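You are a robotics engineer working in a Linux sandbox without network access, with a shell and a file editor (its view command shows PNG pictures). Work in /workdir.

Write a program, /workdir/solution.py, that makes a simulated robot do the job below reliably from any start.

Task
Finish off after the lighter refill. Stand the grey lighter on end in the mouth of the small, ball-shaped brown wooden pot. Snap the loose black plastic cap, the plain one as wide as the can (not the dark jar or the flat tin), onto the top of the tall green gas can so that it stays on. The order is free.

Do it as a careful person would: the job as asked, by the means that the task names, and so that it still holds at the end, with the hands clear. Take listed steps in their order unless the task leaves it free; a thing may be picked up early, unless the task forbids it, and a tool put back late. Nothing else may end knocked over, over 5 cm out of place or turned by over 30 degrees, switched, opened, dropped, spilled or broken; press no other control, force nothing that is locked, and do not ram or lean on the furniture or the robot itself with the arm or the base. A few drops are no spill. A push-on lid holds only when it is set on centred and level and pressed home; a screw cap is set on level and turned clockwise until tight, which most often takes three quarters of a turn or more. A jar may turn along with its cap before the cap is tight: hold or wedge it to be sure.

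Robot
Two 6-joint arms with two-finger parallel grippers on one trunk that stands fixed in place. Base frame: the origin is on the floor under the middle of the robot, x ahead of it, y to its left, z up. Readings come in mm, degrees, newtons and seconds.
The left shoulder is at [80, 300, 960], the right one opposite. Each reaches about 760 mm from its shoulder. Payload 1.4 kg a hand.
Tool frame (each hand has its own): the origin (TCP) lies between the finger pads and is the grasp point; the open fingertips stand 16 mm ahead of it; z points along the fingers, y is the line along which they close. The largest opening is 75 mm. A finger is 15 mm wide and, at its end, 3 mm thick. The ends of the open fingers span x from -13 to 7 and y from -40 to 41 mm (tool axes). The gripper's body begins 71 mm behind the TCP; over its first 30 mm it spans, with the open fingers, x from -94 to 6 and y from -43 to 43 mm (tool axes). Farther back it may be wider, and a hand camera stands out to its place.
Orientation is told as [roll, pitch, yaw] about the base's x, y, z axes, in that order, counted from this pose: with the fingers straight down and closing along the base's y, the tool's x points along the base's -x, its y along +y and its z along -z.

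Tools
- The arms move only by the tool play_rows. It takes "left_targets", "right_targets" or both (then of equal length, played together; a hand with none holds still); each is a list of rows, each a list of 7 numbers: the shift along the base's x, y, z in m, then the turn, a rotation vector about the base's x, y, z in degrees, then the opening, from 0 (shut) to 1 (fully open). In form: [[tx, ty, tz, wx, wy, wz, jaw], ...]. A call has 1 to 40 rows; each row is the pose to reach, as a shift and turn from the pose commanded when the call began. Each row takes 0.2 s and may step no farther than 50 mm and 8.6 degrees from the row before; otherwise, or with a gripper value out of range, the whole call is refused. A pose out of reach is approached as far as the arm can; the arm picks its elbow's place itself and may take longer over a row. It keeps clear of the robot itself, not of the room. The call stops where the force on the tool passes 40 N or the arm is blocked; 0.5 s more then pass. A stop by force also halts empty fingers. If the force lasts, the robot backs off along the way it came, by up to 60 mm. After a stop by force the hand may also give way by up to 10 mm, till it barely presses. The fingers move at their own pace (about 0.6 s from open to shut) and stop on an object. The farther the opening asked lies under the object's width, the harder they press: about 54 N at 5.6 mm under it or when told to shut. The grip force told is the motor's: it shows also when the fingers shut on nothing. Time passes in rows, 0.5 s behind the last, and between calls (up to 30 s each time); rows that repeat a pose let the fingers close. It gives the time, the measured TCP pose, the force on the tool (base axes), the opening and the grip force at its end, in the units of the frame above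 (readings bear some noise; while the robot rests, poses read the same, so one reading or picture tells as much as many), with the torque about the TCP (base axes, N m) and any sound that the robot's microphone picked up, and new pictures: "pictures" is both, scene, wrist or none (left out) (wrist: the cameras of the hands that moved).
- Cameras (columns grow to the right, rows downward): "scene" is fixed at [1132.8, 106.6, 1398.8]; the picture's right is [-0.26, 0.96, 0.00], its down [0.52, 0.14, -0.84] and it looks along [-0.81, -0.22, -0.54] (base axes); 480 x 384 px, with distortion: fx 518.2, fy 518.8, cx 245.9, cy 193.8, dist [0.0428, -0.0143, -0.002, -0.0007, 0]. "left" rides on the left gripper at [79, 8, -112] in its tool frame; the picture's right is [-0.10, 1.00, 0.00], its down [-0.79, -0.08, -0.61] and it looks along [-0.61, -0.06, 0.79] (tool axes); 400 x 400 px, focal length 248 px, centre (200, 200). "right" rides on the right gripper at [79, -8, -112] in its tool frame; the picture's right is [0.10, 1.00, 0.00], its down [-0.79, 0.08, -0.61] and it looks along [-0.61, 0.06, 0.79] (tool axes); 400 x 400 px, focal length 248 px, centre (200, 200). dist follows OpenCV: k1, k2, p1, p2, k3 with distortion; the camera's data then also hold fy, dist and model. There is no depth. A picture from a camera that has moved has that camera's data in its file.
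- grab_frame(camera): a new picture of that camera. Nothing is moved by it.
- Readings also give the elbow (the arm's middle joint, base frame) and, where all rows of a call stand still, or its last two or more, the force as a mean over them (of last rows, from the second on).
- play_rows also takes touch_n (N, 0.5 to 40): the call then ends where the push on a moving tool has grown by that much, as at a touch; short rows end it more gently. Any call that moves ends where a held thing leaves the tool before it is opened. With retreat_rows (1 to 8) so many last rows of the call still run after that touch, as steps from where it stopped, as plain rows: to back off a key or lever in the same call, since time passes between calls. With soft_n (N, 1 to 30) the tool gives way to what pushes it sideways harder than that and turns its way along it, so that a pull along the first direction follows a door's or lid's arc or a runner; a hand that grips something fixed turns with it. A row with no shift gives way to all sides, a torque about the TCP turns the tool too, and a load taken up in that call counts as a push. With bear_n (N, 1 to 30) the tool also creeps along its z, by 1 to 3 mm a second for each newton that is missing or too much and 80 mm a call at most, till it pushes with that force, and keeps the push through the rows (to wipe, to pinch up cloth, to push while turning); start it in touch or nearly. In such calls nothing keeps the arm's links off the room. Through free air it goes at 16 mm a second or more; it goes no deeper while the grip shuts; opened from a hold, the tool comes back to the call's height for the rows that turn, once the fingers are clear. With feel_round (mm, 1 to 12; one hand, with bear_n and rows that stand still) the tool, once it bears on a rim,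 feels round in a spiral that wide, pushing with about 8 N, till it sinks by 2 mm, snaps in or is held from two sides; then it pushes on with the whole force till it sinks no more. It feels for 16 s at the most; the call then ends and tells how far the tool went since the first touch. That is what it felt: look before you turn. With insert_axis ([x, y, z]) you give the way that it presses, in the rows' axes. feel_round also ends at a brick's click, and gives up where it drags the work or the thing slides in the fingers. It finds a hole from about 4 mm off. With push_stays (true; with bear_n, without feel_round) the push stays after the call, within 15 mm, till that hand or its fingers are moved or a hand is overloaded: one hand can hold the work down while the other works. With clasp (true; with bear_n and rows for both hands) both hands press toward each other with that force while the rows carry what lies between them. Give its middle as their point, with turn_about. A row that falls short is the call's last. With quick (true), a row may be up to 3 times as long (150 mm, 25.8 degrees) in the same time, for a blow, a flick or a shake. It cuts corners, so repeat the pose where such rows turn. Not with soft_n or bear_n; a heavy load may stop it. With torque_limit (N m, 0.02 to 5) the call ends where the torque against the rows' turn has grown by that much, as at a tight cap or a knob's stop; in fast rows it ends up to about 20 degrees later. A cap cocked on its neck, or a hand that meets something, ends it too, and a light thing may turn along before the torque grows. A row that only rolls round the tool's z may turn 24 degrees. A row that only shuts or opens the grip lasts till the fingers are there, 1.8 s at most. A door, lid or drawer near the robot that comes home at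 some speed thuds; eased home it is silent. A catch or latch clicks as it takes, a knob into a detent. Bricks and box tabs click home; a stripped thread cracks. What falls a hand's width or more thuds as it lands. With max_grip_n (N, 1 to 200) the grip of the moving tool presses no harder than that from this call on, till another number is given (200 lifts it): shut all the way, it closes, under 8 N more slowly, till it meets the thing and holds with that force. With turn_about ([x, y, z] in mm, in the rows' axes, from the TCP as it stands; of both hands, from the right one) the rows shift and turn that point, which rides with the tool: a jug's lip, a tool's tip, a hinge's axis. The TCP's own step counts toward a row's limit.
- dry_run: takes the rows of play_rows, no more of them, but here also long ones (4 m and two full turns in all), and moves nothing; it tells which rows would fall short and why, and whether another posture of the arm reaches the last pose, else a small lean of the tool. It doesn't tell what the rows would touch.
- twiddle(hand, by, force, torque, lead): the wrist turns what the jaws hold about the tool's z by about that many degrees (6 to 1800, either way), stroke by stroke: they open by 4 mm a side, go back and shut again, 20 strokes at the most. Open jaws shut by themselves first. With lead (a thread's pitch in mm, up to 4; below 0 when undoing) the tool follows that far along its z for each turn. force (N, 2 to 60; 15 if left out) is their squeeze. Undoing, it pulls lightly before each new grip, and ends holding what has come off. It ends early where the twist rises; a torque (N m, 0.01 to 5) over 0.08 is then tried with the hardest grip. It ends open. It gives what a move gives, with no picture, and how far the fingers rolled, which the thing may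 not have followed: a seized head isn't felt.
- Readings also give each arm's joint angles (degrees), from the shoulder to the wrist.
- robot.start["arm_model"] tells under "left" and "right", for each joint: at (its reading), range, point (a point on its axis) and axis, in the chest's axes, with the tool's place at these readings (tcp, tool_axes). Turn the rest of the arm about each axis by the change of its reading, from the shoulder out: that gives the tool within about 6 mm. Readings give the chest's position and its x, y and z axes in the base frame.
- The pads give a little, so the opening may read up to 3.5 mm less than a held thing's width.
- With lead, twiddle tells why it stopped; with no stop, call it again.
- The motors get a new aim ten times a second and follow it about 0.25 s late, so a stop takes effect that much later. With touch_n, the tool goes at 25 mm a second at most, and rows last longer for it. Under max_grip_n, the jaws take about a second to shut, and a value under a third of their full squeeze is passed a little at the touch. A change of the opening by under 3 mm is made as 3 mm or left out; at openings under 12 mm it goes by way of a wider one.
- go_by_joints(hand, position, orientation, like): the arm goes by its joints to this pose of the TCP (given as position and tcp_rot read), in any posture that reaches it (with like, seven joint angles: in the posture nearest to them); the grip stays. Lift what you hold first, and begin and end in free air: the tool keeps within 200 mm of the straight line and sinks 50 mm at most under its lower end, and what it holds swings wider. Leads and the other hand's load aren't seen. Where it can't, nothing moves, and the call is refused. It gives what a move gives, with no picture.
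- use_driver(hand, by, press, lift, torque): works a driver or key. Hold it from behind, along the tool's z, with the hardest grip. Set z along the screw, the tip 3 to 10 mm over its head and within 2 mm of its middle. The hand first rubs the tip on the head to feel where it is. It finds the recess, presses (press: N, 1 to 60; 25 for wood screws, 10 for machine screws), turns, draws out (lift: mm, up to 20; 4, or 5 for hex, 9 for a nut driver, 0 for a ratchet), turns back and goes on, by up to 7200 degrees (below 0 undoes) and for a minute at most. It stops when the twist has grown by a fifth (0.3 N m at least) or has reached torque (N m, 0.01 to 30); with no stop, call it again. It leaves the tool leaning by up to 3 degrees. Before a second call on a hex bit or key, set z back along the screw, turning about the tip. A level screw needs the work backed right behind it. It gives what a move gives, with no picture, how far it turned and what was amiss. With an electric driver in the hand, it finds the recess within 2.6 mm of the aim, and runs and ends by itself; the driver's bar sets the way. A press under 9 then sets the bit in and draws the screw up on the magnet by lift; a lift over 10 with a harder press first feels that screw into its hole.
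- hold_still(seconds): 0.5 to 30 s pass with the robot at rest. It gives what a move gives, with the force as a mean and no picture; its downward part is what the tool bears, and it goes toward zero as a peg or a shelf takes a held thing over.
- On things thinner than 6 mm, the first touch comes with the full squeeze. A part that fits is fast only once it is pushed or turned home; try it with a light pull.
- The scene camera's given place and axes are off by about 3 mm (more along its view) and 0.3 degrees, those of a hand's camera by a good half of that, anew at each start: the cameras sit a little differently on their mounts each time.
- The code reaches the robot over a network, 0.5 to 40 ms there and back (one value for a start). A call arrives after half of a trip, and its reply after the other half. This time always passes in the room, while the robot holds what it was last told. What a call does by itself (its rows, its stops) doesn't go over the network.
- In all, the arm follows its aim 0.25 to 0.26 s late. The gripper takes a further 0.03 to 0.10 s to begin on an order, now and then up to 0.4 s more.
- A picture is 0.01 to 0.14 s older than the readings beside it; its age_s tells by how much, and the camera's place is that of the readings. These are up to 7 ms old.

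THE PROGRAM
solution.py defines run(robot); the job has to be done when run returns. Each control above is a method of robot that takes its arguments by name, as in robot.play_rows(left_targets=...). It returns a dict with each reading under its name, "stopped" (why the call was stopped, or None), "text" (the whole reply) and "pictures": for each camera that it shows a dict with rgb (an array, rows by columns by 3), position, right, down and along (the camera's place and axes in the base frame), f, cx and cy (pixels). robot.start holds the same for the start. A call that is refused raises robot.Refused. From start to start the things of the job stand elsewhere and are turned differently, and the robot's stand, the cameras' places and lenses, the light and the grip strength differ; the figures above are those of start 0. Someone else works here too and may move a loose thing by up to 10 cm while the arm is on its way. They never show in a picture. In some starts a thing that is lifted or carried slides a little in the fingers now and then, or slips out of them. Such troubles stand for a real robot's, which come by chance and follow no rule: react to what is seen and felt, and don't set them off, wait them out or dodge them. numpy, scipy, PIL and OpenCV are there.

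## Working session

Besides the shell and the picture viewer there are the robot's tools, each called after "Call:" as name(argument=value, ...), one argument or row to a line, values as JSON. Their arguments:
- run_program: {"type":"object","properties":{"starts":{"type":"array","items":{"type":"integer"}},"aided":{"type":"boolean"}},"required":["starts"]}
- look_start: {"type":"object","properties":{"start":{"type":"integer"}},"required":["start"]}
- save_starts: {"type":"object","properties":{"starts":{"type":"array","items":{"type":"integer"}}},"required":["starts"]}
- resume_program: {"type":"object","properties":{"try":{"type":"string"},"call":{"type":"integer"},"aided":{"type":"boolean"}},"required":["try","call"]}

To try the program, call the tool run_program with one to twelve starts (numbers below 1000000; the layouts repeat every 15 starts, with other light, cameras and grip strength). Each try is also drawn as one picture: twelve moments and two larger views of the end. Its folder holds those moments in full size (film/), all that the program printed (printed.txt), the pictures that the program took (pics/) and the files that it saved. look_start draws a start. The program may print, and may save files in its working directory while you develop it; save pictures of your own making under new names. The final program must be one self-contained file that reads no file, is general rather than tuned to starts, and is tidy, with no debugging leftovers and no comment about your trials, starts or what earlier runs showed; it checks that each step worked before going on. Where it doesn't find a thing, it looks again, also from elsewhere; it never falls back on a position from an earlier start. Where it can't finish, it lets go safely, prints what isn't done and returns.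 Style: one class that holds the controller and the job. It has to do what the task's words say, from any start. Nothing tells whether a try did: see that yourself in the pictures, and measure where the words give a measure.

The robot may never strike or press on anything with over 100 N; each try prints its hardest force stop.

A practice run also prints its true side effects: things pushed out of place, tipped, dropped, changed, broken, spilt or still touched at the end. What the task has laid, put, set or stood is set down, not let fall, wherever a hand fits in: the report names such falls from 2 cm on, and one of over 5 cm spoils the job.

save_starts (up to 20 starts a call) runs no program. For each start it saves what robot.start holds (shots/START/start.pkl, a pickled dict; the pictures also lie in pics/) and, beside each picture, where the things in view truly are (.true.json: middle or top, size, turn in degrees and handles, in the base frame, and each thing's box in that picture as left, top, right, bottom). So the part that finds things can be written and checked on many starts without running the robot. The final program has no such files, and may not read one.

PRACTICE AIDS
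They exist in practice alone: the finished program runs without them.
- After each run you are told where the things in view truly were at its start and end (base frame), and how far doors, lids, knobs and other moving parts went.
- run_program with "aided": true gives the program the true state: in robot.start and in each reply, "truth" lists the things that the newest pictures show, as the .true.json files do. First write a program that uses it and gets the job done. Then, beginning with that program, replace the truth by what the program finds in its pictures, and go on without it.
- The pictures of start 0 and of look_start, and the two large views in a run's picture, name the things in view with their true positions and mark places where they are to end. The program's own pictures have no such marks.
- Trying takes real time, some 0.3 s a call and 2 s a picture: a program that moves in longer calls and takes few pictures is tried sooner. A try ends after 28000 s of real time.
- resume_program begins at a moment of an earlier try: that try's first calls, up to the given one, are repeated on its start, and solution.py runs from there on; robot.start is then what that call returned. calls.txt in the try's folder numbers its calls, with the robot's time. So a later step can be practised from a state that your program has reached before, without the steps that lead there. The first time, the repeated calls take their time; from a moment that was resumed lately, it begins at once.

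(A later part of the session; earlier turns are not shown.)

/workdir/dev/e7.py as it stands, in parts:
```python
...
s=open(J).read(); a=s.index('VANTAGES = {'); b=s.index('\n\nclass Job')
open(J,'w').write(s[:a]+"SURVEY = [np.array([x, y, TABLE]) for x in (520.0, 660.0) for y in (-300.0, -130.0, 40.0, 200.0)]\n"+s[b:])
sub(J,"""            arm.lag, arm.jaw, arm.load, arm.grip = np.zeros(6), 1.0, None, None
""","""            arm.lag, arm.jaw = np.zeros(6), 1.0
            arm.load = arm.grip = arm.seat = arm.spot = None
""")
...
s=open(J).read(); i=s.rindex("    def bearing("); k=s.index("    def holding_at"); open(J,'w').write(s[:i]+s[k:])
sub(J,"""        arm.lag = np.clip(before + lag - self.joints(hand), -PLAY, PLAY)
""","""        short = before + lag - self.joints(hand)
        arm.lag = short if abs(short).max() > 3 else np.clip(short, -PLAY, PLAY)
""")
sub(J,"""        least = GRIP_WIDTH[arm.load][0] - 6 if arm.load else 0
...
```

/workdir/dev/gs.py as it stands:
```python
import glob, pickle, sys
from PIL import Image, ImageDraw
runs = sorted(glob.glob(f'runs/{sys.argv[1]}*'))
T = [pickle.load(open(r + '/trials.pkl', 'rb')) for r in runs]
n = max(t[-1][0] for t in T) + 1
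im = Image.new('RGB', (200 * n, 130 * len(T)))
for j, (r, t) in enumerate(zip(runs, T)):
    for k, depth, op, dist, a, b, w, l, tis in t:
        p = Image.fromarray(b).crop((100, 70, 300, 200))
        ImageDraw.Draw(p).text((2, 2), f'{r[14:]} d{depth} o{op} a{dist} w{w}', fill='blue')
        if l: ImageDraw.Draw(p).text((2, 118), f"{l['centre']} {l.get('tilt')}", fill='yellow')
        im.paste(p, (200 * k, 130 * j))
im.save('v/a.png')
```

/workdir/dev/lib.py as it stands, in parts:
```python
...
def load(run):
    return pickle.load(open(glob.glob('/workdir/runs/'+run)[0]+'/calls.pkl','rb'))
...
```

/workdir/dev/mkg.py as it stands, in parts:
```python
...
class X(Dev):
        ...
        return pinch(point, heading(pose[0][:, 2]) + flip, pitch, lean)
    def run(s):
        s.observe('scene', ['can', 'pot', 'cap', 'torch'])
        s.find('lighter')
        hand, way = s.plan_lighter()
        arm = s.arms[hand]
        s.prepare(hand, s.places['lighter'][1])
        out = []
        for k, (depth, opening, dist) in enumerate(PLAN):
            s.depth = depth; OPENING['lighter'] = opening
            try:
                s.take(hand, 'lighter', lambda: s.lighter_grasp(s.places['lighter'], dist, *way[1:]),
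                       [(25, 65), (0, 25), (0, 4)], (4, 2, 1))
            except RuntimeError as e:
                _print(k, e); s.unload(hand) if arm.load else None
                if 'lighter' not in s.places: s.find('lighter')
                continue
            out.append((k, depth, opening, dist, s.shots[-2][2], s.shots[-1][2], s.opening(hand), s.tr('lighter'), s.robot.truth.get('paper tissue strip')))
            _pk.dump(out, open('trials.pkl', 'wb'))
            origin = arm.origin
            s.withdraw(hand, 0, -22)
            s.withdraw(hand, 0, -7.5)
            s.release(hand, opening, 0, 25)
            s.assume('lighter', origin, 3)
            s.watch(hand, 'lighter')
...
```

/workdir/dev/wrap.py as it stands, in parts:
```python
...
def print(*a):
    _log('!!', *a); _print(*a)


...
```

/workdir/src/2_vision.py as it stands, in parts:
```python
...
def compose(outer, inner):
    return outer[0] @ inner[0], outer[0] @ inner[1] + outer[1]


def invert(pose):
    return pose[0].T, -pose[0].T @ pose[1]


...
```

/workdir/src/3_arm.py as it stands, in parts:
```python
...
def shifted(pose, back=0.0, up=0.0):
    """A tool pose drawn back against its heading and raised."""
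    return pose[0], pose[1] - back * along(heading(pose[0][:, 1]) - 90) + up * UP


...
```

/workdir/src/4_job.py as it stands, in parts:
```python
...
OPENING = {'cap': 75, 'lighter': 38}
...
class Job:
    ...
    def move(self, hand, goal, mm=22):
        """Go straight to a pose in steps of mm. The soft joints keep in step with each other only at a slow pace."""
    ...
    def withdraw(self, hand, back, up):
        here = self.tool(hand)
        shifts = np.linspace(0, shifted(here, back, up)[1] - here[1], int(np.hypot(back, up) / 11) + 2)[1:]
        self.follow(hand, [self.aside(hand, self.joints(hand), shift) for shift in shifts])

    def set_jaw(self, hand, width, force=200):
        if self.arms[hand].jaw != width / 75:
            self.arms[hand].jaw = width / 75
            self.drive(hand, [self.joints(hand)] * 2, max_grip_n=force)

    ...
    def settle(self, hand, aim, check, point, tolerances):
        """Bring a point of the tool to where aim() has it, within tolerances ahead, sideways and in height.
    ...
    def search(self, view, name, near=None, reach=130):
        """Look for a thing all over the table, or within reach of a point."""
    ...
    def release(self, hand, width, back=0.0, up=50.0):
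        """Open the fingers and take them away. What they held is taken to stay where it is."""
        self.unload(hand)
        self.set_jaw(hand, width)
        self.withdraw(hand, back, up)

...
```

Call:
run_program(
  starts=[450015,995307,534937,882178,734512],
  aided=true,
)

```text
start 450015: the program ran to its end; ended at 179 s after 157 calls; force stops 0; side effects: butane can is still touched; picture: runs/043_start450015/film.png
truly, at the start (base frame, mm): pocket lighter middle [528.0, 45.0, 768.0], turned -85.0 degrees; small wooden pot middle [569.0, -249.0, 784.0], turned 132.0 degrees; butane can middle [549.0, 113.0, 857.0], turned -75.0 degrees; square file middle [483.0, 267.0, 763.0], turned -65.0 degrees; mechanical pencil middle [549.0, 219.0, 764.0], turned -48.0 degrees; steel micro spatula middle [515.0, 155.0, 762.0], turned 6.0 degrees; stubby screwdriver middle [612.0, 221.0, 770.0], turned 14.0 degrees; ballpoint pen middle [616.0, 215.0, 765.0], turned -94.0 degrees; thick filling nozzle middle [500.0, 78.0, 767.0], turned 0.0 degrees; clipper lever middle [654.0, 291.0, 767.0], turned to -0.0 degrees (shut 0.0, open 360.0); nail clipper middle [655.0, 293.0, 765.0], turned -109.0 degrees; chewing gum pack middle [667.0, 234.0, 764.0], turned -39.0 degrees; paper tissue strip middle [530.0, 26.0, 761.0], its own corners [[477.0, -143.0, 760.0], [573.0, -143.0, 760.0], [595.0, 195.0, 771.0], [491.0, 179.0, 763.0]], 100% lying open; splitter socket middle [615.0, 95.0, 765.0], turned 88.0 degrees; splitter plug middle [679.0, 174.0, 765.0], turned 34.0 degrees; smoked box lid middle [732.0, 311.0, 863.0], turned to -0.0 degrees (shut 0.0, open 110.0)
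truly, at the end (base frame, mm): pocket lighter middle [531.0, 50.0, 768.0], turned -81.0 degrees; small wooden pot middle [569.0, -249.0, 784.0], turned 132.0 degrees; butane can middle [549.0, 112.0, 857.0], turned -73.0 degrees; paper tissue strip middle [534.0, 26.0, 762.0], its own corners [[490.0, -145.0, 760.0], [586.0, -139.0, 760.0], [593.0, 196.0, 771.0], [489.0, 177.0, 763.0]], 100% lying open; thick filling nozzle middle [499.0, 81.0, 768.0], turned -5.0 degrees; push pin middle [543.0, 6.0, 765.0], turned 80.0 degrees; splitter socket middle [602.0, 97.0, 765.0], turned 82.0 degrees; wrapped plaster middle [621.0, 42.0, 760.0], its own corners [[597.0, 1.0, 760.0], [663.0, 59.0, 760.0], [663.0, 59.0, 760.0], [583.0, 25.0, 762.0]], 100% lying open; splitter socket middle [615.0, 95.0, 765.0], turned 88.0 degrees; steel micro spatula middle [515.0, 155.0, 762.0], turned 6.0 degrees; gold cluster ring middle [649.0, 108.0, 763.0], turned 53.0 degrees; square file middle [483.0, 267.0, 763.0], turned -65.0 degrees; gold signet ring middle [668.0, 109.0, 763.0], turned -91.0 degrees; can cap middle [650.0, -50.0, 778.0], turned 0.0 degrees; mechanical pencil middle [549.0, 219.0, 764.0], turned -48.0 degrees; silver sapphire ring middle [693.0, 104.0, 764.0], turned -157.0 degrees
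truly, parts that move: clipper lever turns from 0 (shut) to 360 (open) degrees: -0 at the start, -0 to -0 on the way, -0 at the end; smoked box lid turns from 0 (shut) to 110 (open) degrees: -0 at the start, -0 to -0 on the way, -0 at the end
t 179.1 calls 157 pics 67 cpu 36

start 995307: the program ran to its end; ended at 180 s after 157 calls; force stops 0; side effects: none; picture: runs/043_start995307/film.png
truly, at the start (base frame, mm): pocket lighter middle [478.0, 45.0, 768.0], turned -85.0 degrees; small wooden pot middle [710.0, -154.0, 784.0], turned 13.0 degrees; butane can middle [499.0, 113.0, 857.0], turned -75.0 degrees; square file middle [433.0, 267.0, 763.0], turned -65.0 degrees; mechanical pencil middle [499.0, 219.0, 764.0], turned -48.0 degrees; steel micro spatula middle [465.0, 155.0, 762.0], turned 6.0 degrees; stubby screwdriver middle [562.0, 221.0, 770.0], turned 14.0 degrees; ballpoint pen middle [566.0, 215.0, 765.0], turned -94.0 degrees; clipper lever middle [604.0, 291.0, 767.0], turned to -0.0 degrees (shut 0.0, open 360.0); nail clipper middle [605.0, 293.0, 765.0], turned -109.0 degrees; brass spacer middle [618.0, 331.0, 764.0], turned 16.0 degrees; thick filling nozzle middle [450.0, 78.0, 767.0], turned 0.0 degrees; chewing gum pack middle [617.0, 234.0, 764.0], turned -39.0 degrees; splitter lead middle [580.0, 142.0, 764.0]; splitter lead middle [588.0, 138.0, 764.0]; splitter socket middle [552.0, 97.0, 765.0], turned 82.0 degrees
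truly, at the end (base frame, mm): pocket lighter middle [474.0, 42.0, 768.0], turned -80.0 degrees; small wooden pot middle [710.0, -154.0, 784.0], turned 13.0 degrees; butane can middle [499.0, 112.0, 857.0], turned -75.0 degrees; paper tissue strip middle [483.0, 30.0, 762.0], its own corners [[438.0, -139.0, 760.0], [533.0, -133.0, 760.0], [545.0, 195.0, 771.0], [441.0, 179.0, 763.0]], 100% lying open; push pin middle [490.0, 12.0, 765.0], turned 72.0 degrees; thick filling nozzle middle [451.0, 80.0, 768.0], turned -1.0 degrees; splitter socket middle [552.0, 97.0, 765.0], turned 82.0 degrees; wrapped plaster middle [570.0, 41.0, 760.0], its own corners [[545.0, 1.0, 760.0], [612.0, 58.0, 760.0], [612.0, 58.0, 760.0], [531.0, 25.0, 761.0]], 100% lying open; splitter socket middle [565.0, 95.0, 765.0], turned 88.0 degrees; steel micro spatula middle [465.0, 155.0, 762.0], turned 6.0 degrees; square file middle [433.0, 267.0, 763.0], turned -65.0 degrees; thin gold ring middle [583.0, 118.0, 762.0], turned 19.0 degrees; splitter lead middle [580.0, 142.0, 764.0]; gold cluster ring middle [599.0, 108.0, 763.0], turned 53.0 degrees; splitter lead middle [588.0, 138.0, 764.0]; can cap middle [600.0, -50.0, 778.0], turned 0.0 degrees
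truly, parts that move: clipper lever turns from 0 (shut) to 360 (open) degrees: -0 at the start, -0 to -0 on the way, -0 at the end; valve stem slides from 0 (shut) to 2 (open) mm: -0 at the start, -0 to -0 on the way, -0 at the end
t 179.3 calls 157 pics 67 cpu 34

start 534937: the program ran to its end; ended at 179 s after 147 calls; force stops 0; side effects: none; picture: runs/043_start534937/film.png
truly, at the start (base frame, mm): pocket lighter middle [478.0, 45.0, 768.0], turned -85.0 degrees; small wooden pot middle [647.0, -277.0, 784.0], turned -46.0 degrees; butane can middle [499.0, 113.0, 857.0], turned -75.0 degrees; square file middle [433.0, 267.0, 763.0], turned -65.0 degrees; mechanical pencil middle [499.0, 219.0, 764.0], turned -48.0 degrees; steel micro spatula middle [465.0, 155.0, 762.0], turned 6.0 degrees; stubby screwdriver middle [562.0, 221.0, 770.0], turned 14.0 degrees; ballpoint pen middle [566.0, 215.0, 765.0], turned -94.0 degrees; clipper lever middle [604.0, 291.0, 767.0], turned to -0.0 degrees (shut 0.0, open 360.0); nail clipper middle [605.0, 293.0, 765.0], turned -109.0 degrees; brass spacer middle [618.0, 331.0, 764.0], turned 16.0 degrees; thick filling nozzle middle [450.0, 78.0, 767.0], turned 0.0 degrees; chewing gum pack middle [617.0, 234.0, 764.0], turned -39.0 degrees; splitter lead middle [580.0, 142.0, 764.0]; splitter lead middle [588.0, 138.0, 764.0]; splitter socket middle [552.0, 97.0, 765.0], turned 82.0 degrees
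truly, at the end (base frame, mm): pocket lighter middle [470.0, 42.0, 768.0], turned -78.0 degrees; small wooden pot middle [647.0, -277.0, 784.0], turned -46.0 degrees; butane can middle [499.0, 112.0, 857.0], turned -73.0 degrees; paper tissue strip middle [493.0, 33.0, 763.0], its own corners [[476.0, -137.0, 760.0], [568.0, -112.0, 760.0], [542.0, 196.0, 771.0], [438.0, 176.0, 763.0]], 99% lying open; push pin middle [492.0, 19.0, 765.0], turned 107.0 degrees; thick filling nozzle middle [452.0, 77.0, 767.0], turned 6.0 degrees; splitter socket middle [552.0, 97.0, 765.0], turned 82.0 degrees; wrapped plaster middle [574.0, 43.0, 760.0], its own corners [[548.0, 4.0, 760.0], [617.0, 59.0, 760.0], [617.0, 59.0, 760.0], [535.0, 28.0, 761.0]], 100% lying open; splitter socket middle [565.0, 95.0, 765.0], turned 88.0 degrees; steel micro spatula middle [465.0, 155.0, 762.0], turned 6.0 degrees; square file middle [433.0, 267.0, 763.0], turned -65.0 degrees; thin gold ring middle [583.0, 118.0, 762.0], turned 19.0 degrees; splitter lead middle [580.0, 142.0, 764.0]; gold cluster ring middle [599.0, 108.0, 763.0], turned 53.0 degrees; splitter lead middle [588.0, 138.0, 764.0]; can cap middle [600.0, -50.0, 778.0], turned 0.0 degrees
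truly, parts that move: clipper lever turns from 0 (shut) to 360 (open) degrees: -0 at the start, -0 to -0 on the way, -0 at the end
t 178.6 calls 147 pics 62 cpu 31

start 882178: the program ran to its end; ended at 174 s after 157 calls; force stops 0; side effects: none; picture: runs/043_start882178/film.png
truly, at the start (base frame, mm): pocket lighter middle [528.0, 95.0, 768.0], turned -85.0 degrees; small wooden pot middle [636.0, -224.0, 784.0], turned 173.0 degrees; butane can middle [549.0, 163.0, 857.0], turned -75.0 degrees; square file middle [483.0, 317.0, 763.0], turned -65.0 degrees; steel micro spatula middle [515.0, 205.0, 762.0], turned 6.0 degrees; mechanical pencil middle [549.0, 269.0, 764.0], turned -48.0 degrees; stubby screwdriver middle [612.0, 271.0, 770.0], turned 14.0 degrees; thick filling nozzle middle [500.0, 128.0, 767.0], turned 0.0 degrees; ballpoint pen middle [616.0, 265.0, 765.0], turned -94.0 degrees; splitter lead middle [630.0, 192.0, 764.0]; paper tissue strip middle [530.0, 76.0, 761.0], its own corners [[477.0, -93.0, 760.0], [573.0, -93.0, 760.0], [595.0, 245.0, 771.0], [491.0, 229.0, 763.0]], 100% lying open; splitter socket middle [602.0, 147.0, 765.0], turned 82.0 degrees; clipper lever middle [654.0, 341.0, 767.0], turned to -0.0 degrees (shut 0.0, open 360.0); nail clipper middle [655.0, 343.0, 765.0], turned -109.0 degrees; splitter lead middle [638.0, 188.0, 764.0]; splitter socket middle [615.0, 145.0, 765.0], turned 88.0 degrees
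truly, at the end (base frame, mm): pocket lighter middle [530.0, 91.0, 768.0], turned -80.0 degrees; small wooden pot middle [636.0, -224.0, 784.0], turned 173.0 degrees; butane can middle [549.0, 163.0, 857.0], turned -75.0 degrees; paper tissue strip middle [533.0, 77.0, 762.0], its own corners [[489.0, -93.0, 760.0], [585.0, -87.0, 760.0], [595.0, 245.0, 771.0], [491.0, 229.0, 763.0]], 100% lying open; push pin middle [540.0, 57.0, 765.0], turned 70.0 degrees; thick filling nozzle middle [500.0, 128.0, 767.0], turned 0.0 degrees; splitter socket middle [602.0, 147.0, 765.0], turned 82.0 degrees; wrapped plaster middle [620.0, 92.0, 760.0], its own corners [[594.0, 53.0, 760.0], [663.0, 108.0, 760.0], [663.0, 108.0, 760.0], [581.0, 77.0, 762.0]], 100% lying open; splitter socket middle [615.0, 145.0, 765.0], turned 88.0 degrees; steel micro spatula middle [515.0, 205.0, 762.0], turned 6.0 degrees; thin gold ring middle [633.0, 168.0, 762.0], turned 19.0 degrees; splitter lead middle [630.0, 192.0, 764.0]; square file middle [483.0, 317.0, 763.0], turned -65.0 degrees; splitter lead middle [638.0, 188.0, 764.0]; can cap middle [650.0, 0.0, 778.0], turned 0.0 degrees; gold signet ring middle [668.0, 159.0, 763.0], turned -91.0 degrees
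truly, parts that move: clipper lever turns from 0 (shut) to 360 (open) degrees: -0 at the start, -0 to -0 on the way, -0 at the end
t 173.1 calls 157 pics 67 cpu 32

start 734512: the program ran to its end; ended at 182 s after 151 calls; force stops 0; side effects: none; picture: runs/043_start734512/film.png
truly, at the start (base frame, mm): pocket lighter middle [478.0, 45.0, 768.0], turned -85.0 degrees; small wooden pot middle [647.0, -277.0, 784.0], turned -46.0 degrees; butane can middle [499.0, 113.0, 857.0], turned -75.0 degrees; square file middle [433.0, 267.0, 763.0], turned -65.0 degrees; mechanical pencil middle [499.0, 219.0, 764.0], turned -48.0 degrees; steel micro spatula middle [465.0, 155.0, 762.0], turned 6.0 degrees; stubby screwdriver middle [562.0, 221.0, 770.0], turned 14.0 degrees; ballpoint pen middle [566.0, 215.0, 765.0], turned -94.0 degrees; clipper lever middle [604.0, 291.0, 767.0], turned to -0.0 degrees (shut 0.0, open 360.0); nail clipper middle [605.0, 293.0, 765.0], turned -109.0 degrees; thick filling nozzle middle [450.0, 78.0, 767.0], turned 0.0 degrees; brass spacer middle [618.0, 331.0, 764.0], turned 16.0 degrees; chewing gum pack middle [617.0, 234.0, 764.0], turned -39.0 degrees; splitter lead middle [580.0, 142.0, 764.0]; splitter lead middle [588.0, 138.0, 764.0]; splitter socket middle [552.0, 97.0, 765.0], turned 82.0 degrees
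truly, at the end (base frame, mm): pocket lighter middle [477.0, 44.0, 768.0], turned -79.0 degrees; small wooden pot middle [647.0, -277.0, 784.0], turned -46.0 degrees; butane can middle [499.0, 111.0, 857.0], turned -71.0 degrees; paper tissue strip middle [491.0, 27.0, 762.0], its own corners [[463.0, -146.0, 760.0], [557.0, -130.0, 760.0], [540.0, 197.0, 771.0], [437.0, 174.0, 763.0]], 100% lying open; thick filling nozzle middle [454.0, 74.0, 767.0], turned 9.0 degrees; push pin middle [499.0, 10.0, 765.0], turned 84.0 degrees; splitter socket middle [552.0, 97.0, 765.0], turned 82.0 degrees; splitter socket middle [565.0, 95.0, 765.0], turned 88.0 degrees; wrapped plaster middle [574.0, 43.0, 760.0], its own corners [[549.0, 3.0, 760.0], [616.0, 60.0, 760.0], [616.0, 60.0, 760.0], [535.0, 27.0, 761.0]], 100% lying open; steel micro spatula middle [465.0, 155.0, 762.0], turned 6.0 degrees; square file middle [433.0, 267.0, 763.0], turned -65.0 degrees; thin gold ring middle [583.0, 118.0, 762.0], turned 19.0 degrees; splitter lead middle [580.0, 142.0, 764.0]; gold cluster ring middle [599.0, 108.0, 763.0], turned 53.0 degrees; splitter lead middle [588.0, 138.0, 764.0]; can cap middle [600.0, -50.0, 778.0], turned 0.0 degrees
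truly, parts that move: clipper lever turns from 0 (shut) to 360 (open) degrees: -0 at the start, -0 to -0 on the way, -0 at the end
t 181.7 calls 151 pics 64 cpu 31
```

```bash
cd /workdir && python3 dev/gs.py 043
```

```text
(no output)
```

View /workdir/v/a.png

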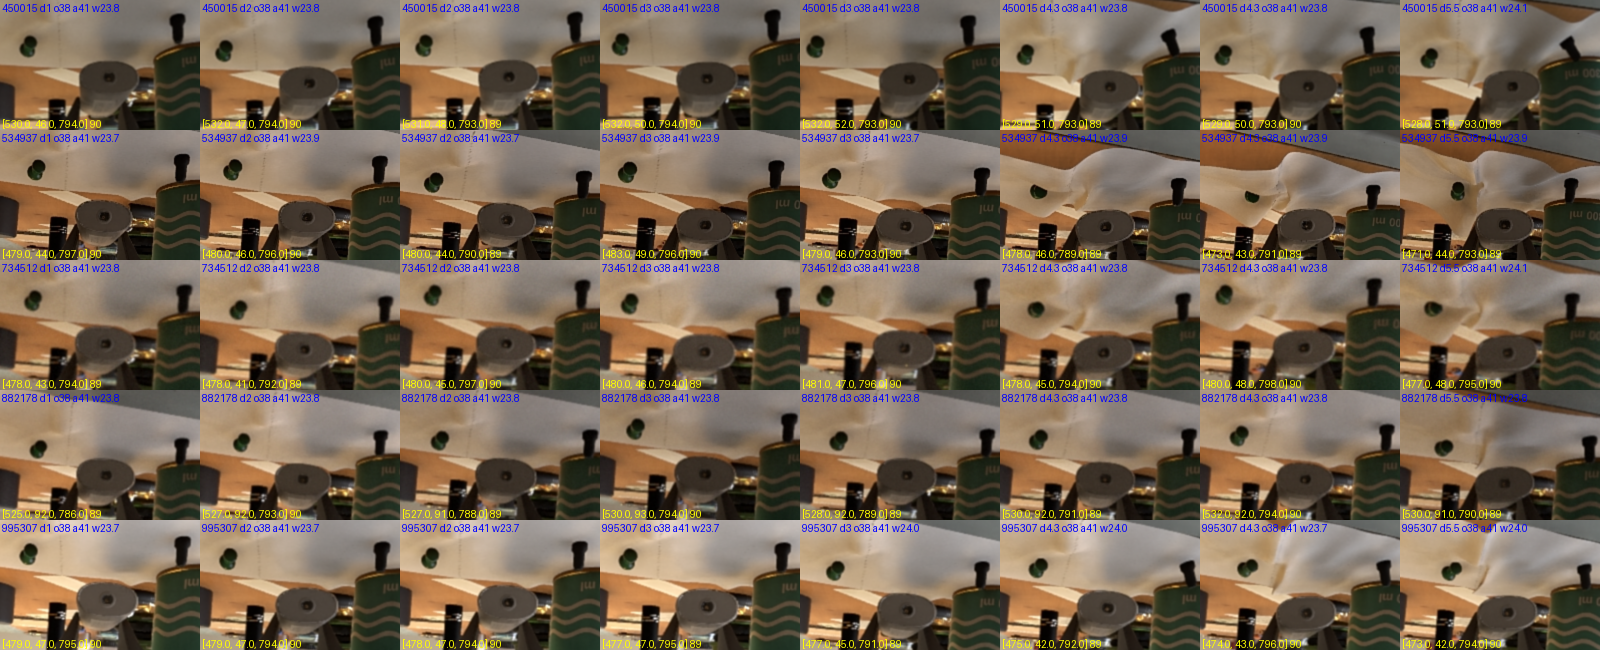

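```bash
cd /workdir; python3 - <<'E'
import glob,re,ast,numpy as np
# change of the lighter's place in the fingers during the first carry
for r in [r for t in '027 029 034 036 039'.split() for r in sorted(glob.glob(f'runs/{t}*'))]:
    L=open(r+'/log.txt').read().split('\n')
    D=[]
    for l in L:
        if 'grip lighter' in l:
            foot=np.array(ast.literal_eval(re.search(r'foot (\[.*?\])',l).group(1))); p=float(re.search(r'pitch (\S+)',l).group(1))
            a=np.radians(p); axis=np.array([-np.sin(a),0,-np.cos(a)]); down=np.array([axis[2],0,-axis[0]]); down*=np.sign(down[2])
            D.append((round(p), round(max((np.array(c)-foot)@down for c in ((6,0,16),(-4,0,16))),1), round((np.array((3,0,12))-foot)@axis,1)))
    c=[d for d in D if d[0]>110]; s=[d for d in D if d[0]<=110]
    if np.ptp([d[1] for d in c])>1.0 or np.ptp([d[1] for d in s])>1.5 or np.ptp([d[2] for d in s])>2.5: print(r[5:],[tuple(map(float,d)) for d in c],'|',[tuple(map(float,d)) for d in s[:1]+s[-1:]])
E
python3 dev/mkg.py "[(2.5,38,41),(1,38,41),(0,38,41),(-1,38,41),(-2,38,41),(-3,38,41)]"
```

```text
027_start404 [(142.0, 5.3, 43.4), (142.0, 5.6, 43.3)] | [(65.0, 5.4, 49.5), (64.0, 7.4, 50.8)]
029_start203967 [(140.0, 6.3, 37.3), (140.0, 5.9, 37.6)] | [(67.0, 5.0, 53.9), (64.0, -0.9, 58.3)]
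029_start310445 [(142.0, 3.4, 41.8), (142.0, 3.5, 42.0)] | [(65.0, 5.3, 49.2), (63.0, 7.4, 49.6)]
029_start642094 [(141.0, 4.4, 38.6), (140.0, 5.5, 38.8)] | [(66.0, 4.5, 49.2), (63.0, 3.9, 54.4)]
029_start734512 [(142.0, 5.0, 40.5), (142.0, 5.4, 40.4)] | [(67.0, 6.1, 51.1), (64.0, 7.6, 53.4)]
029_start877350 [(142.0, 4.6, 43.7), (142.0, 3.9, 43.8)] | [(66.0, 4.5, 47.7), (67.0, -0.7, 51.3)]
029_start91283 [(141.0, 4.8, 38.6), (141.0, 4.6, 38.6)] | [(67.0, 7.0, 53.9), (63.0, 7.2, 55.7)]
034_start778817 [(142.0, 4.1, 43.2), (142.0, 4.5, 43.0)] | [(65.0, 3.2, 47.7), (65.0, -1.9, 51.7)]
034_start834814 [(142.0, 4.4, 40.8), (142.0, 4.4, 40.8)] | [(65.0, 6.2, 47.5), (62.0, 8.1, 50.2)]
034_start883387 [(142.0, 4.6, 42.1), (142.0, 5.0, 42.0)] | [(66.0, 5.2, 50.9), (64.0, 6.8, 53.4)]
034_start968125 [(142.0, 4.0, 41.8), (147.0, 0.9, 38.3)] | [(66.0, 4.6, 51.0), (64.0, 8.4, 52.7)]
036_start351737 [(140.0, 5.2, 38.6), (140.0, 4.8, 38.5)] | [(66.0, 5.1, 49.9), (68.0, -1.0, 51.1)]
036_start489254 [(142.0, 5.3, 41.5), (142.0, 5.2, 41.4)] | [(64.0, 5.4, 50.6), (63.0, 5.8, 53.3)]
039_start212511 [(141.0, 5.6, 37.9), (141.0, 5.3, 37.9)] | [(66.0, 5.0, 51.6), (64.0, 7.7, 53.5)]
039_start275005 [(142.0, 3.4, 42.8), (142.0, 4.2, 42.6)] | [(66.0, 4.1, 54.4), (66.0, 6.2, 56.3)]
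```

Call:
run_program(
  starts=[606,310445,275005],
  aided=true,
)

```text
start 606: the program ran to its end; ended at 143 s after 118 calls; force stops 0; side effects: none; picture: runs/044_start606/film.png
truly, at the start (base frame, mm): pocket lighter middle [478.0, 45.0, 768.0], turned -85.0 degrees; small wooden pot middle [681.0, -198.0, 784.0], turned 80.0 degrees; butane can middle [499.0, 113.0, 857.0], turned -75.0 degrees; square file middle [433.0, 267.0, 763.0], turned -65.0 degrees; mechanical pencil middle [499.0, 219.0, 764.0], turned -48.0 degrees; steel micro spatula middle [465.0, 155.0, 762.0], turned 6.0 degrees; stubby screwdriver middle [562.0, 221.0, 770.0], turned 14.0 degrees; ballpoint pen middle [566.0, 215.0, 765.0], turned -94.0 degrees; clipper lever middle [604.0, 291.0, 767.0], turned to -0.0 degrees (shut 0.0, open 360.0); nail clipper middle [605.0, 293.0, 765.0], turned -109.0 degrees; brass spacer middle [618.0, 331.0, 764.0], turned 16.0 degrees; thick filling nozzle middle [450.0, 78.0, 767.0], turned 0.0 degrees; chewing gum pack middle [617.0, 234.0, 764.0], turned -39.0 degrees; splitter lead middle [580.0, 142.0, 764.0]; splitter lead middle [588.0, 138.0, 764.0]; splitter socket middle [552.0, 97.0, 765.0], turned 82.0 degrees
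truly, at the end (base frame, mm): pocket lighter middle [479.0, 52.0, 768.0], turned -80.0 degrees; small wooden pot middle [681.0, -198.0, 784.0], turned 80.0 degrees; butane can middle [498.0, 113.0, 857.0], turned -77.0 degrees; paper tissue strip middle [481.0, 26.0, 761.0], its own corners [[430.0, -144.0, 760.0], [526.0, -142.0, 760.0], [545.0, 195.0, 771.0], [441.0, 179.0, 763.0]], 100% lying open; thick filling nozzle middle [451.0, 78.0, 767.0], turned 0.0 degrees; push pin middle [489.0, 5.0, 765.0], turned 77.0 degrees; splitter socket middle [552.0, 97.0, 765.0], turned 82.0 degrees; wrapped plaster middle [569.0, 40.0, 760.0], its own corners [[546.0, -1.0, 760.0], [611.0, 59.0, 760.0], [611.0, 59.0, 760.0], [531.0, 23.0, 761.0]], 100% lying open; splitter socket middle [565.0, 95.0, 765.0], turned 88.0 degrees; steel micro spatula middle [465.0, 155.0, 762.0], turned 6.0 degrees; square file middle [433.0, 267.0, 763.0], turned -65.0 degrees; splitter lead middle [580.0, 142.0, 764.0]; gold cluster ring middle [599.0, 108.0, 763.0], turned 53.0 degrees; splitter lead middle [588.0, 138.0, 764.0]; gold signet ring middle [618.0, 109.0, 763.0], turned -91.0 degrees; can cap middle [600.0, -50.0, 778.0], turned 0.0 degrees
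truly, parts that move: clipper lever turns from 0 (shut) to 360 (open) degrees: -0 at the start, -0 to -0 on the way, -0 at the end
3 the right arm was stopped: stopped in row 1 (right hand): the held thing left the tool; the commanded pose is now the measured one
t 142.3 calls 118 pics 51 cpu 25

start 310445: the program ran to its end; ended at 99 s after 81 calls; force stops 0; side effects: none; picture: runs/044_start310445/film.png
truly, at the start (base frame, mm): pocket lighter middle [478.0, 45.0, 768.0], turned -85.0 degrees; small wooden pot middle [723.0, -156.0, 784.0], turned -59.0 degrees; butane can middle [499.0, 113.0, 857.0], turned -75.0 degrees; square file middle [433.0, 267.0, 763.0], turned -65.0 degrees; mechanical pencil middle [499.0, 219.0, 764.0], turned -48.0 degrees; steel micro spatula middle [465.0, 155.0, 762.0], turned 6.0 degrees; stubby screwdriver middle [562.0, 221.0, 770.0], turned 14.0 degrees; ballpoint pen middle [566.0, 215.0, 765.0], turned -94.0 degrees; clipper lever middle [604.0, 291.0, 767.0], turned to -0.0 degrees (shut 0.0, open 360.0); nail clipper middle [605.0, 293.0, 765.0], turned -109.0 degrees; brass spacer middle [618.0, 331.0, 764.0], turned 16.0 degrees; thick filling nozzle middle [450.0, 78.0, 767.0], turned 0.0 degrees; chewing gum pack middle [617.0, 234.0, 764.0], turned -39.0 degrees; splitter lead middle [580.0, 142.0, 764.0]; splitter lead middle [588.0, 138.0, 764.0]; splitter socket middle [552.0, 97.0, 765.0], turned 82.0 degrees
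truly, at the end (base frame, mm): pocket lighter middle [482.0, 54.0, 768.0], turned -83.0 degrees; small wooden pot middle [723.0, -156.0, 784.0], turned -59.0 degrees; butane can middle [499.0, 113.0, 857.0], turned -76.0 degrees; thick filling nozzle middle [451.0, 79.0, 767.0], turned 0.0 degrees; paper tissue strip middle [480.0, 26.0, 761.0], its own corners [[427.0, -143.0, 760.0], [523.0, -143.0, 760.0], [545.0, 195.0, 772.0], [441.0, 179.0, 763.0]], 100% lying open; push pin middle [488.0, 4.0, 765.0], turned 76.0 degrees; square file middle [433.0, 267.0, 763.0], turned -65.0 degrees; steel micro spatula middle [465.0, 155.0, 762.0], turned 6.0 degrees; splitter socket middle [552.0, 97.0, 765.0], turned 82.0 degrees; splitter socket middle [565.0, 95.0, 765.0], turned 88.0 degrees; wrapped plaster middle [569.0, 40.0, 760.0], its own corners [[546.0, -1.0, 760.0], [611.0, 59.0, 760.0], [611.0, 59.0, 760.0], [531.0, 23.0, 761.0]], 100% lying open; thin gold ring middle [583.0, 118.0, 762.0], turned 19.0 degrees; mechanical pencil middle [499.0, 219.0, 764.0], turned -48.0 degrees; splitter lead middle [580.0, 142.0, 764.0]; splitter lead middle [588.0, 138.0, 764.0]; gold cluster ring middle [599.0, 108.0, 763.0], turned 53.0 degrees
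truly, parts that move: clipper lever turns from 0 (shut) to 360 (open) degrees: -0 at the start, -0 to -0 on the way, -0 at the end
4 the way to the lighter is blocked
5 the way to the lighter is blocked
t 98.5 calls 81 pics 35 cpu 17

start 275005: the program ran to its end; ended at 96 s after 76 calls; force stops 0; side effects: none; picture: runs/044_start275005/film.png
truly, at the start (base frame, mm): pocket lighter middle [478.0, 95.0, 768.0], turned -85.0 degrees; small wooden pot middle [570.0, -241.0, 784.0], turned -122.0 degrees; butane can middle [499.0, 163.0, 857.0], turned -75.0 degrees; square file middle [433.0, 317.0, 763.0], turned -65.0 degrees; mechanical pencil middle [499.0, 269.0, 764.0], turned -48.0 degrees; steel micro spatula middle [465.0, 205.0, 762.0], turned 6.0 degrees; stubby screwdriver middle [562.0, 271.0, 770.0], turned 14.0 degrees; ballpoint pen middle [566.0, 265.0, 765.0], turned -94.0 degrees; thick filling nozzle middle [450.0, 128.0, 767.0], turned 0.0 degrees; clipper lever middle [604.0, 341.0, 767.0], turned to -0.0 degrees (shut 0.0, open 360.0); splitter lead middle [580.0, 192.0, 764.0]; nail clipper middle [605.0, 343.0, 765.0], turned -109.0 degrees; splitter socket middle [552.0, 147.0, 765.0], turned 82.0 degrees; chewing gum pack middle [617.0, 284.0, 764.0], turned -39.0 degrees; splitter lead middle [588.0, 188.0, 764.0]; splitter socket middle [565.0, 145.0, 765.0], turned 88.0 degrees
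truly, at the end (base frame, mm): pocket lighter middle [482.0, 103.0, 768.0], turned -82.0 degrees; small wooden pot middle [570.0, -241.0, 784.0], turned -122.0 degrees; butane can middle [498.0, 163.0, 857.0], turned -78.0 degrees; thick filling nozzle middle [450.0, 128.0, 767.0], turned 0.0 degrees; paper tissue strip middle [480.0, 76.0, 761.0], its own corners [[427.0, -93.0, 760.0], [523.0, -93.0, 760.0], [545.0, 245.0, 772.0], [441.0, 229.0, 763.0]], 100% lying open; push pin middle [488.0, 54.0, 765.0], turned 76.0 degrees; square file middle [433.0, 317.0, 763.0], turned -65.0 degrees; steel micro spatula middle [465.0, 205.0, 762.0], turned 6.0 degrees; splitter socket middle [552.0, 147.0, 765.0], turned 82.0 degrees; splitter socket middle [565.0, 145.0, 765.0], turned 88.0 degrees; wrapped plaster middle [569.0, 90.0, 760.0], its own corners [[546.0, 49.0, 760.0], [611.0, 109.0, 760.0], [611.0, 109.0, 760.0], [531.0, 73.0, 761.0]], 100% lying open; mechanical pencil middle [499.0, 269.0, 764.0], turned -48.0 degrees; thin gold ring middle [583.0, 168.0, 762.0], turned 19.0 degrees; splitter lead middle [580.0, 192.0, 764.0]; splitter lead middle [588.0, 188.0, 764.0]; gold cluster ring middle [599.0, 158.0, 763.0], turned 53.0 degrees
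truly, parts that move: clipper lever turns from 0 (shut) to 360 (open) degrees: -0 at the start, -0 to -0 on the way, -0 at the end
3 the way to the lighter is blocked
4 the way to the lighter is blocked
5 the way to the lighter is blocked
t 95.2 calls 76 pics 34 cpu 18
```

```bash
cd /workdir && python3 - <<'E'
import glob,pickle,re
for r in sorted(glob.glob('runs/044*')):
    print(r,[(t[1],t[6],t[7]['centre'][2],t[7].get('tilt')) for t in pickle.load(open(r+'/trials.pkl','rb'))])
E
grep -n "grip lighter" runs/034_start968125/log.txt | head -3 | cut -c1-200;  grep -n "grip lighter" runs/029_start203967/log.txt | cut -c1-170
```

```text
runs/044_start275005 [(2.5, 23.8, 792.0, 90), (1, 23.8, 793.0, 90), (0, 23.5, 792.0, 90)]
runs/044_start310445 [(2.5, 23.8, 794.0, 90), (1, 23.8, 796.0, 90), (0, 23.5, 796.0, 90), (-1, 23.1, 798.0, 90)]
runs/044_start606 [(2.5, 23.7, 795.0, 90), (1, 23.9, 795.0, 90), (0, 23.5, 796.0, 90), (-2, 23.7, 796.0, 90), (-3, 23.0, 794.0, 90)]
31:   [18] grip lighter merit 0.65 steady 0.25 tw [0.8, -1.0, -1.4, -0.9, 0.5, -1.9]  foot [29.1, 0.1, -20.7] pitch 142.5 
36:   [21] grip lighter merit 0.72 steady 0.27 tw [2.3, 4.1, -2.8, -1.8, 1.8, 2.8] SLID foot [27.3, 1.9, -17.9] pitch 146.6 
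60:   [38] grip lighter merit 0.82 steady 0.82 tw [0.1, -0.1, -0.9, 0.7, 0.2, -0.2]  foot [48.6, 0.4, 34.9] pitch 65.5 
36:   [22] grip lighter merit 0.90 steady 0.73 tw [-1.5, -1.0, 0.9, -0.4, -1.1, 0.5]  foot [25.6, -0.3, -17.7] pitch 140.5 
41:   [25] grip lighter merit 1.00 steady 0.81 tw [-1.1, -0.7, 0.4, 1.3, -0.2, -1.9]  foot [26.1, 0.4, -17.7] pitch 140.5 
65:   [42] grip lighter merit 0.90 steady 0.85 tw [-0.3, 1.4, -0.2, -0.4, 0.4, -1.0]  foot [51.9, 0.3, 34.7] pitch 66.6 
69:   [44] grip lighter merit 0.92 steady 0.58 tw [-0.1, -2.7, -0.2, -0.5, -0.1, 9.4] SLID foot [51.9, -0.2, 44.4] pitch 64.0 
73:   [46] grip lighter merit 0.85 steady 0.86 tw [-0.1, -3.2, 0.1, -0.3, -0.3, 0.7]  foot [52.0, -0.5, 44.3] pitch 63.9 
76:   [48] grip lighter merit 0.88 steady 0.87 tw [-0.3, -4.4, -0.1, -0.9, 0.0, 1.8]  foot [52.0, -0.2, 44.4] pitch 63.9 
80:   [50] grip lighter merit 0.00 steady 0.00   foot [52.0, -0.2, 44.4] pitch 63.9 
```

```bash
cd /workdir && python3 - <<'E'
s=open('dev/mkg.py').read()
s=s.replace("s.depth = depth; OPENING['lighter'] = opening","s.depth = depth; s.narrow = opening")
s=s.replace("    def run(s):","    def settle(s, hand, *a):\n        s.set_jaw(hand, s.narrow)\n        return super().settle(hand, *a)\n    def run(s):")
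s=s.replace("s.release(hand, opening, 0, 25)","s.release(hand, 38, 0, 25)").replace("s.withdraw(hand, 0, -22)\n            s.withdraw(hand, 0, -7.5)","s.move(hand, shifted(compose(origin, invert(arm.grip)), up=5), mm=10)\n            s.move(hand, shifted(compose(origin, invert(arm.grip)), up=0.5), mm=6)")
open('dev/mkg.py','w').write(s)
E
python3 dev/mkg.py "[(4.3,28,41),(4.3,28,41),(4.3,30,41),(4.3,30,41),(5.5,28,41),(5.5,30,41),(4.3,38,41)]"
```

```text
(no output)
```

Call:
run_program(
  starts=[450015,995307,534937,734512],
  aided=true,
)

```text
start 450015: the program ran to its end; ended at 162 s after 142 calls; force stops 0; side effects: butane can is still touched; picture: runs/045_start450015/film.png
truly, at the start (base frame, mm): pocket lighter middle [528.0, 45.0, 768.0], turned -85.0 degrees; small wooden pot middle [569.0, -249.0, 784.0], turned 132.0 degrees; butane can middle [549.0, 113.0, 857.0], turned -75.0 degrees; square file middle [483.0, 267.0, 763.0], turned -65.0 degrees; mechanical pencil middle [549.0, 219.0, 764.0], turned -48.0 degrees; steel micro spatula middle [515.0, 155.0, 762.0], turned 6.0 degrees; stubby screwdriver middle [612.0, 221.0, 770.0], turned 14.0 degrees; ballpoint pen middle [616.0, 215.0, 765.0], turned -94.0 degrees; thick filling nozzle middle [500.0, 78.0, 767.0], turned 0.0 degrees; clipper lever middle [654.0, 291.0, 767.0], turned to -0.0 degrees (shut 0.0, open 360.0); nail clipper middle [655.0, 293.0, 765.0], turned -109.0 degrees; chewing gum pack middle [667.0, 234.0, 764.0], turned -39.0 degrees; paper tissue strip middle [530.0, 26.0, 761.0], its own corners [[477.0, -143.0, 760.0], [573.0, -143.0, 760.0], [595.0, 195.0, 771.0], [491.0, 179.0, 763.0]], 100% lying open; splitter socket middle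 [615.0, 95.0, 765.0], turned 88.0 degrees; splitter plug middle [679.0, 174.0, 765.0], turned 34.0 degrees; smoked box lid middle [732.0, 311.0, 863.0], turned to -0.0 degrees (shut 0.0, open 110.0)
truly, at the end (base frame, mm): pocket lighter middle [533.0, 50.0, 768.0], turned -81.0 degrees; small wooden pot middle [569.0, -249.0, 784.0], turned 132.0 degrees; butane can middle [551.0, 115.0, 857.0], turned -76.0 degrees; paper tissue strip middle [531.0, 26.0, 761.0], its own corners [[479.0, -143.0, 760.0], [575.0, -142.0, 760.0], [595.0, 195.0, 772.0], [491.0, 180.0, 763.0]], 100% lying open; thick filling nozzle middle [501.0, 79.0, 767.0], turned 2.0 degrees; push pin middle [538.0, 6.0, 765.0], turned 75.0 degrees; splitter socket middle [602.0, 97.0, 765.0], turned 82.0 degrees; wrapped plaster middle [620.0, 40.0, 760.0], its own corners [[598.0, -1.0, 760.0], [661.0, 60.0, 760.0], [661.0, 60.0, 760.0], [583.0, 21.0, 762.0]], 100% lying open; splitter socket middle [615.0, 95.0, 765.0], turned 88.0 degrees; steel micro spatula middle [515.0, 155.0, 762.0], turned 6.0 degrees; gold cluster ring middle [649.0, 108.0, 763.0], turned 53.0 degrees; square file middle [483.0, 267.0, 763.0], turned -65.0 degrees; gold signet ring middle [668.0, 109.0, 763.0], turned -91.0 degrees; can cap middle [650.0, -50.0, 778.0], turned 0.0 degrees; silver sapphire ring middle [693.0, 104.0, 764.0], turned -157.0 degrees; mechanical pencil middle [549.0, 219.0, 764.0], turned -48.0 degrees
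truly, parts that move: clipper lever turns from 0 (shut) to 360 (open) degrees: -0 at the start, -0 to -0 on the way, -0 at the end; smoked box lid turns from 0 (shut) to 110 (open) degrees: -0 at the start, -0 to -0 on the way, -0 at the end
t 162.0 calls 142 pics 58 cpu 28

start 995307: the program ran to its end; ended at 155 s after 136 calls; force stops 0; side effects: butane can is still touched; picture: runs/045_start995307/film.png
truly, at the start (base frame, mm): pocket lighter middle [478.0, 45.0, 768.0], turned -85.0 degrees; small wooden pot middle [710.0, -154.0, 784.0], turned 13.0 degrees; butane can middle [499.0, 113.0, 857.0], turned -75.0 degrees; square file middle [433.0, 267.0, 763.0], turned -65.0 degrees; mechanical pencil middle [499.0, 219.0, 764.0], turned -48.0 degrees; steel micro spatula middle [465.0, 155.0, 762.0], turned 6.0 degrees; stubby screwdriver middle [562.0, 221.0, 770.0], turned 14.0 degrees; ballpoint pen middle [566.0, 215.0, 765.0], turned -94.0 degrees; clipper lever middle [604.0, 291.0, 767.0], turned to -0.0 degrees (shut 0.0, open 360.0); nail clipper middle [605.0, 293.0, 765.0], turned -109.0 degrees; brass spacer middle [618.0, 331.0, 764.0], turned 16.0 degrees; thick filling nozzle middle [450.0, 78.0, 767.0], turned 0.0 degrees; chewing gum pack middle [617.0, 234.0, 764.0], turned -39.0 degrees; splitter lead middle [580.0, 142.0, 764.0]; splitter lead middle [588.0, 138.0, 764.0]; splitter socket middle [552.0, 97.0, 765.0], turned 82.0 degrees
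truly, at the end (base frame, mm): pocket lighter middle [487.0, 44.0, 768.0], turned -84.0 degrees; small wooden pot middle [710.0, -154.0, 784.0], turned 13.0 degrees; butane can middle [500.0, 114.0, 857.0], turned -74.0 degrees; paper tissue strip middle [482.0, 28.0, 762.0], its own corners [[432.0, -141.0, 760.0], [527.0, -139.0, 760.0], [544.0, 196.0, 771.0], [440.0, 179.0, 763.0]], 100% lying open; push pin middle [489.0, 6.0, 765.0], turned 87.0 degrees; thick filling nozzle middle [451.0, 79.0, 767.0], turned 1.0 degrees; splitter socket middle [552.0, 97.0, 765.0], turned 82.0 degrees; wrapped plaster middle [570.0, 41.0, 760.0], its own corners [[547.0, 0.0, 760.0], [612.0, 59.0, 760.0], [612.0, 59.0, 760.0], [532.0, 23.0, 761.0]], 100% lying open; splitter socket middle [565.0, 95.0, 765.0], turned 88.0 degrees; steel micro spatula middle [465.0, 155.0, 762.0], turned 6.0 degrees; thin gold ring middle [583.0, 118.0, 762.0], turned 19.0 degrees; square file middle [433.0, 267.0, 763.0], turned -65.0 degrees; gold cluster ring middle [599.0, 108.0, 763.0], turned 53.0 degrees; splitter lead middle [580.0, 142.0, 764.0]; splitter lead middle [588.0, 138.0, 764.0]; gold signet ring middle [618.0, 109.0, 763.0], turned -91.0 degrees
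truly, parts that move: clipper lever turns from 0 (shut) to 360 (open) degrees: -0 at the start, -0 to -0 on the way, -0 at the end; valve stem slides from 0 (shut) to 2 (open) mm: -0 at the start, -0 to -0 on the way, -0 at the end
t 154.5 calls 136 pics 55 cpu 28

start 534937: the program ran to its end; ended at 155 s after 134 calls; force stops 0; side effects: butane can is still touched; picture: runs/045_start534937/film.png
truly, at the start (base frame, mm): pocket lighter middle [478.0, 45.0, 768.0], turned -85.0 degrees; small wooden pot middle [647.0, -277.0, 784.0], turned -46.0 degrees; butane can middle [499.0, 113.0, 857.0], turned -75.0 degrees; square file middle [433.0, 267.0, 763.0], turned -65.0 degrees; mechanical pencil middle [499.0, 219.0, 764.0], turned -48.0 degrees; steel micro spatula middle [465.0, 155.0, 762.0], turned 6.0 degrees; stubby screwdriver middle [562.0, 221.0, 770.0], turned 14.0 degrees; ballpoint pen middle [566.0, 215.0, 765.0], turned -94.0 degrees; clipper lever middle [604.0, 291.0, 767.0], turned to -0.0 degrees (shut 0.0, open 360.0); nail clipper middle [605.0, 293.0, 765.0], turned -109.0 degrees; brass spacer middle [618.0, 331.0, 764.0], turned 16.0 degrees; thick filling nozzle middle [450.0, 78.0, 767.0], turned 0.0 degrees; chewing gum pack middle [617.0, 234.0, 764.0], turned -39.0 degrees; splitter lead middle [580.0, 142.0, 764.0]; splitter lead middle [588.0, 138.0, 764.0]; splitter socket middle [552.0, 97.0, 765.0], turned 82.0 degrees
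truly, at the end (base frame, mm): pocket lighter middle [484.0, 46.0, 768.0], turned -84.0 degrees; small wooden pot middle [647.0, -277.0, 784.0], turned -46.0 degrees; butane can middle [500.0, 114.0, 857.0], turned -75.0 degrees; paper tissue strip middle [483.0, 26.0, 762.0], its own corners [[435.0, -144.0, 760.0], [530.0, -141.0, 760.0], [545.0, 196.0, 771.0], [440.0, 179.0, 763.0]], 100% lying open; push pin middle [490.0, 6.0, 765.0], turned 78.0 degrees; thick filling nozzle middle [451.0, 79.0, 767.0], turned 0.0 degrees; splitter socket middle [552.0, 97.0, 765.0], turned 82.0 degrees; wrapped plaster middle [569.0, 41.0, 760.0], its own corners [[546.0, 0.0, 760.0], [611.0, 59.0, 760.0], [611.0, 59.0, 760.0], [531.0, 23.0, 761.0]], 100% lying open; splitter socket middle [565.0, 95.0, 765.0], turned 88.0 degrees; steel micro spatula middle [465.0, 155.0, 762.0], turned 6.0 degrees; square file middle [433.0, 267.0, 763.0], turned -65.0 degrees; thin gold ring middle [583.0, 118.0, 762.0], turned 19.0 degrees; gold cluster ring middle [599.0, 108.0, 763.0], turned 53.0 degrees; splitter lead middle [580.0, 142.0, 764.0]; splitter lead middle [588.0, 138.0, 764.0]; gold signet ring middle [618.0, 109.0, 763.0], turned -91.0 degrees
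truly, parts that move: clipper lever turns from 0 (shut) to 360 (open) degrees: -0 at the start, -0 to -0 on the way, -0 at the end
t 154.2 calls 134 pics 54 cpu 26

start 734512: the program ran to its end; ended at 157 s after 136 calls; force stops 0; side effects: none; picture: runs/045_start734512/film.png
truly, at the start (base frame, mm): pocket lighter middle [478.0, 45.0, 768.0], turned -85.0 degrees; small wooden pot middle [647.0, -277.0, 784.0], turned -46.0 degrees; butane can middle [499.0, 113.0, 857.0], turned -75.0 degrees; square file middle [433.0, 267.0, 763.0], turned -65.0 degrees; mechanical pencil middle [499.0, 219.0, 764.0], turned -48.0 degrees; steel micro spatula middle [465.0, 155.0, 762.0], turned 6.0 degrees; stubby screwdriver middle [562.0, 221.0, 770.0], turned 14.0 degrees; ballpoint pen middle [566.0, 215.0, 765.0], turned -94.0 degrees; clipper lever middle [604.0, 291.0, 767.0], turned to -0.0 degrees (shut 0.0, open 360.0); nail clipper middle [605.0, 293.0, 765.0], turned -109.0 degrees; thick filling nozzle middle [450.0, 78.0, 767.0], turned 0.0 degrees; brass spacer middle [618.0, 331.0, 764.0], turned 16.0 degrees; chewing gum pack middle [617.0, 234.0, 764.0], turned -39.0 degrees; splitter lead middle [580.0, 142.0, 764.0]; splitter lead middle [588.0, 138.0, 764.0]; splitter socket middle [552.0, 97.0, 765.0], turned 82.0 degrees
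truly, at the end (base frame, mm): pocket lighter middle [482.0, 44.0, 768.0], turned -83.0 degrees; small wooden pot middle [647.0, -277.0, 784.0], turned -46.0 degrees; butane can middle [499.0, 112.0, 857.0], turned -75.0 degrees; paper tissue strip middle [481.0, 28.0, 762.0], its own corners [[431.0, -141.0, 760.0], [527.0, -139.0, 760.0], [545.0, 195.0, 771.0], [441.0, 179.0, 763.0]], 100% lying open; push pin middle [488.0, 8.0, 765.0], turned 87.0 degrees; thick filling nozzle middle [450.0, 79.0, 767.0], turned 0.0 degrees; splitter socket middle [552.0, 97.0, 765.0], turned 82.0 degrees; wrapped plaster middle [570.0, 41.0, 760.0], its own corners [[547.0, 0.0, 761.0], [612.0, 59.0, 760.0], [612.0, 59.0, 760.0], [533.0, 23.0, 763.0]], 100% lying open; splitter socket middle [565.0, 95.0, 765.0], turned 88.0 degrees; steel micro spatula middle [465.0, 155.0, 762.0], turned 6.0 degrees; square file middle [433.0, 267.0, 763.0], turned -65.0 degrees; thin gold ring middle [583.0, 118.0, 762.0], turned 19.0 degrees; gold cluster ring middle [599.0, 108.0, 763.0], turned 53.0 degrees; splitter lead middle [580.0, 142.0, 764.0]; splitter lead middle [588.0, 138.0, 764.0]; can cap middle [600.0, -50.0, 778.0], turned 0.0 degrees
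truly, parts that move: clipper lever turns from 0 (shut) to 360 (open) degrees: -0 at the start, -0 to -0 on the way, -0 at the end
t 156.6 calls 136 pics 55 cpu 25
```

```bash
cd /workdir && python3 dev/gs.py 045
```

```text
(no output)
```

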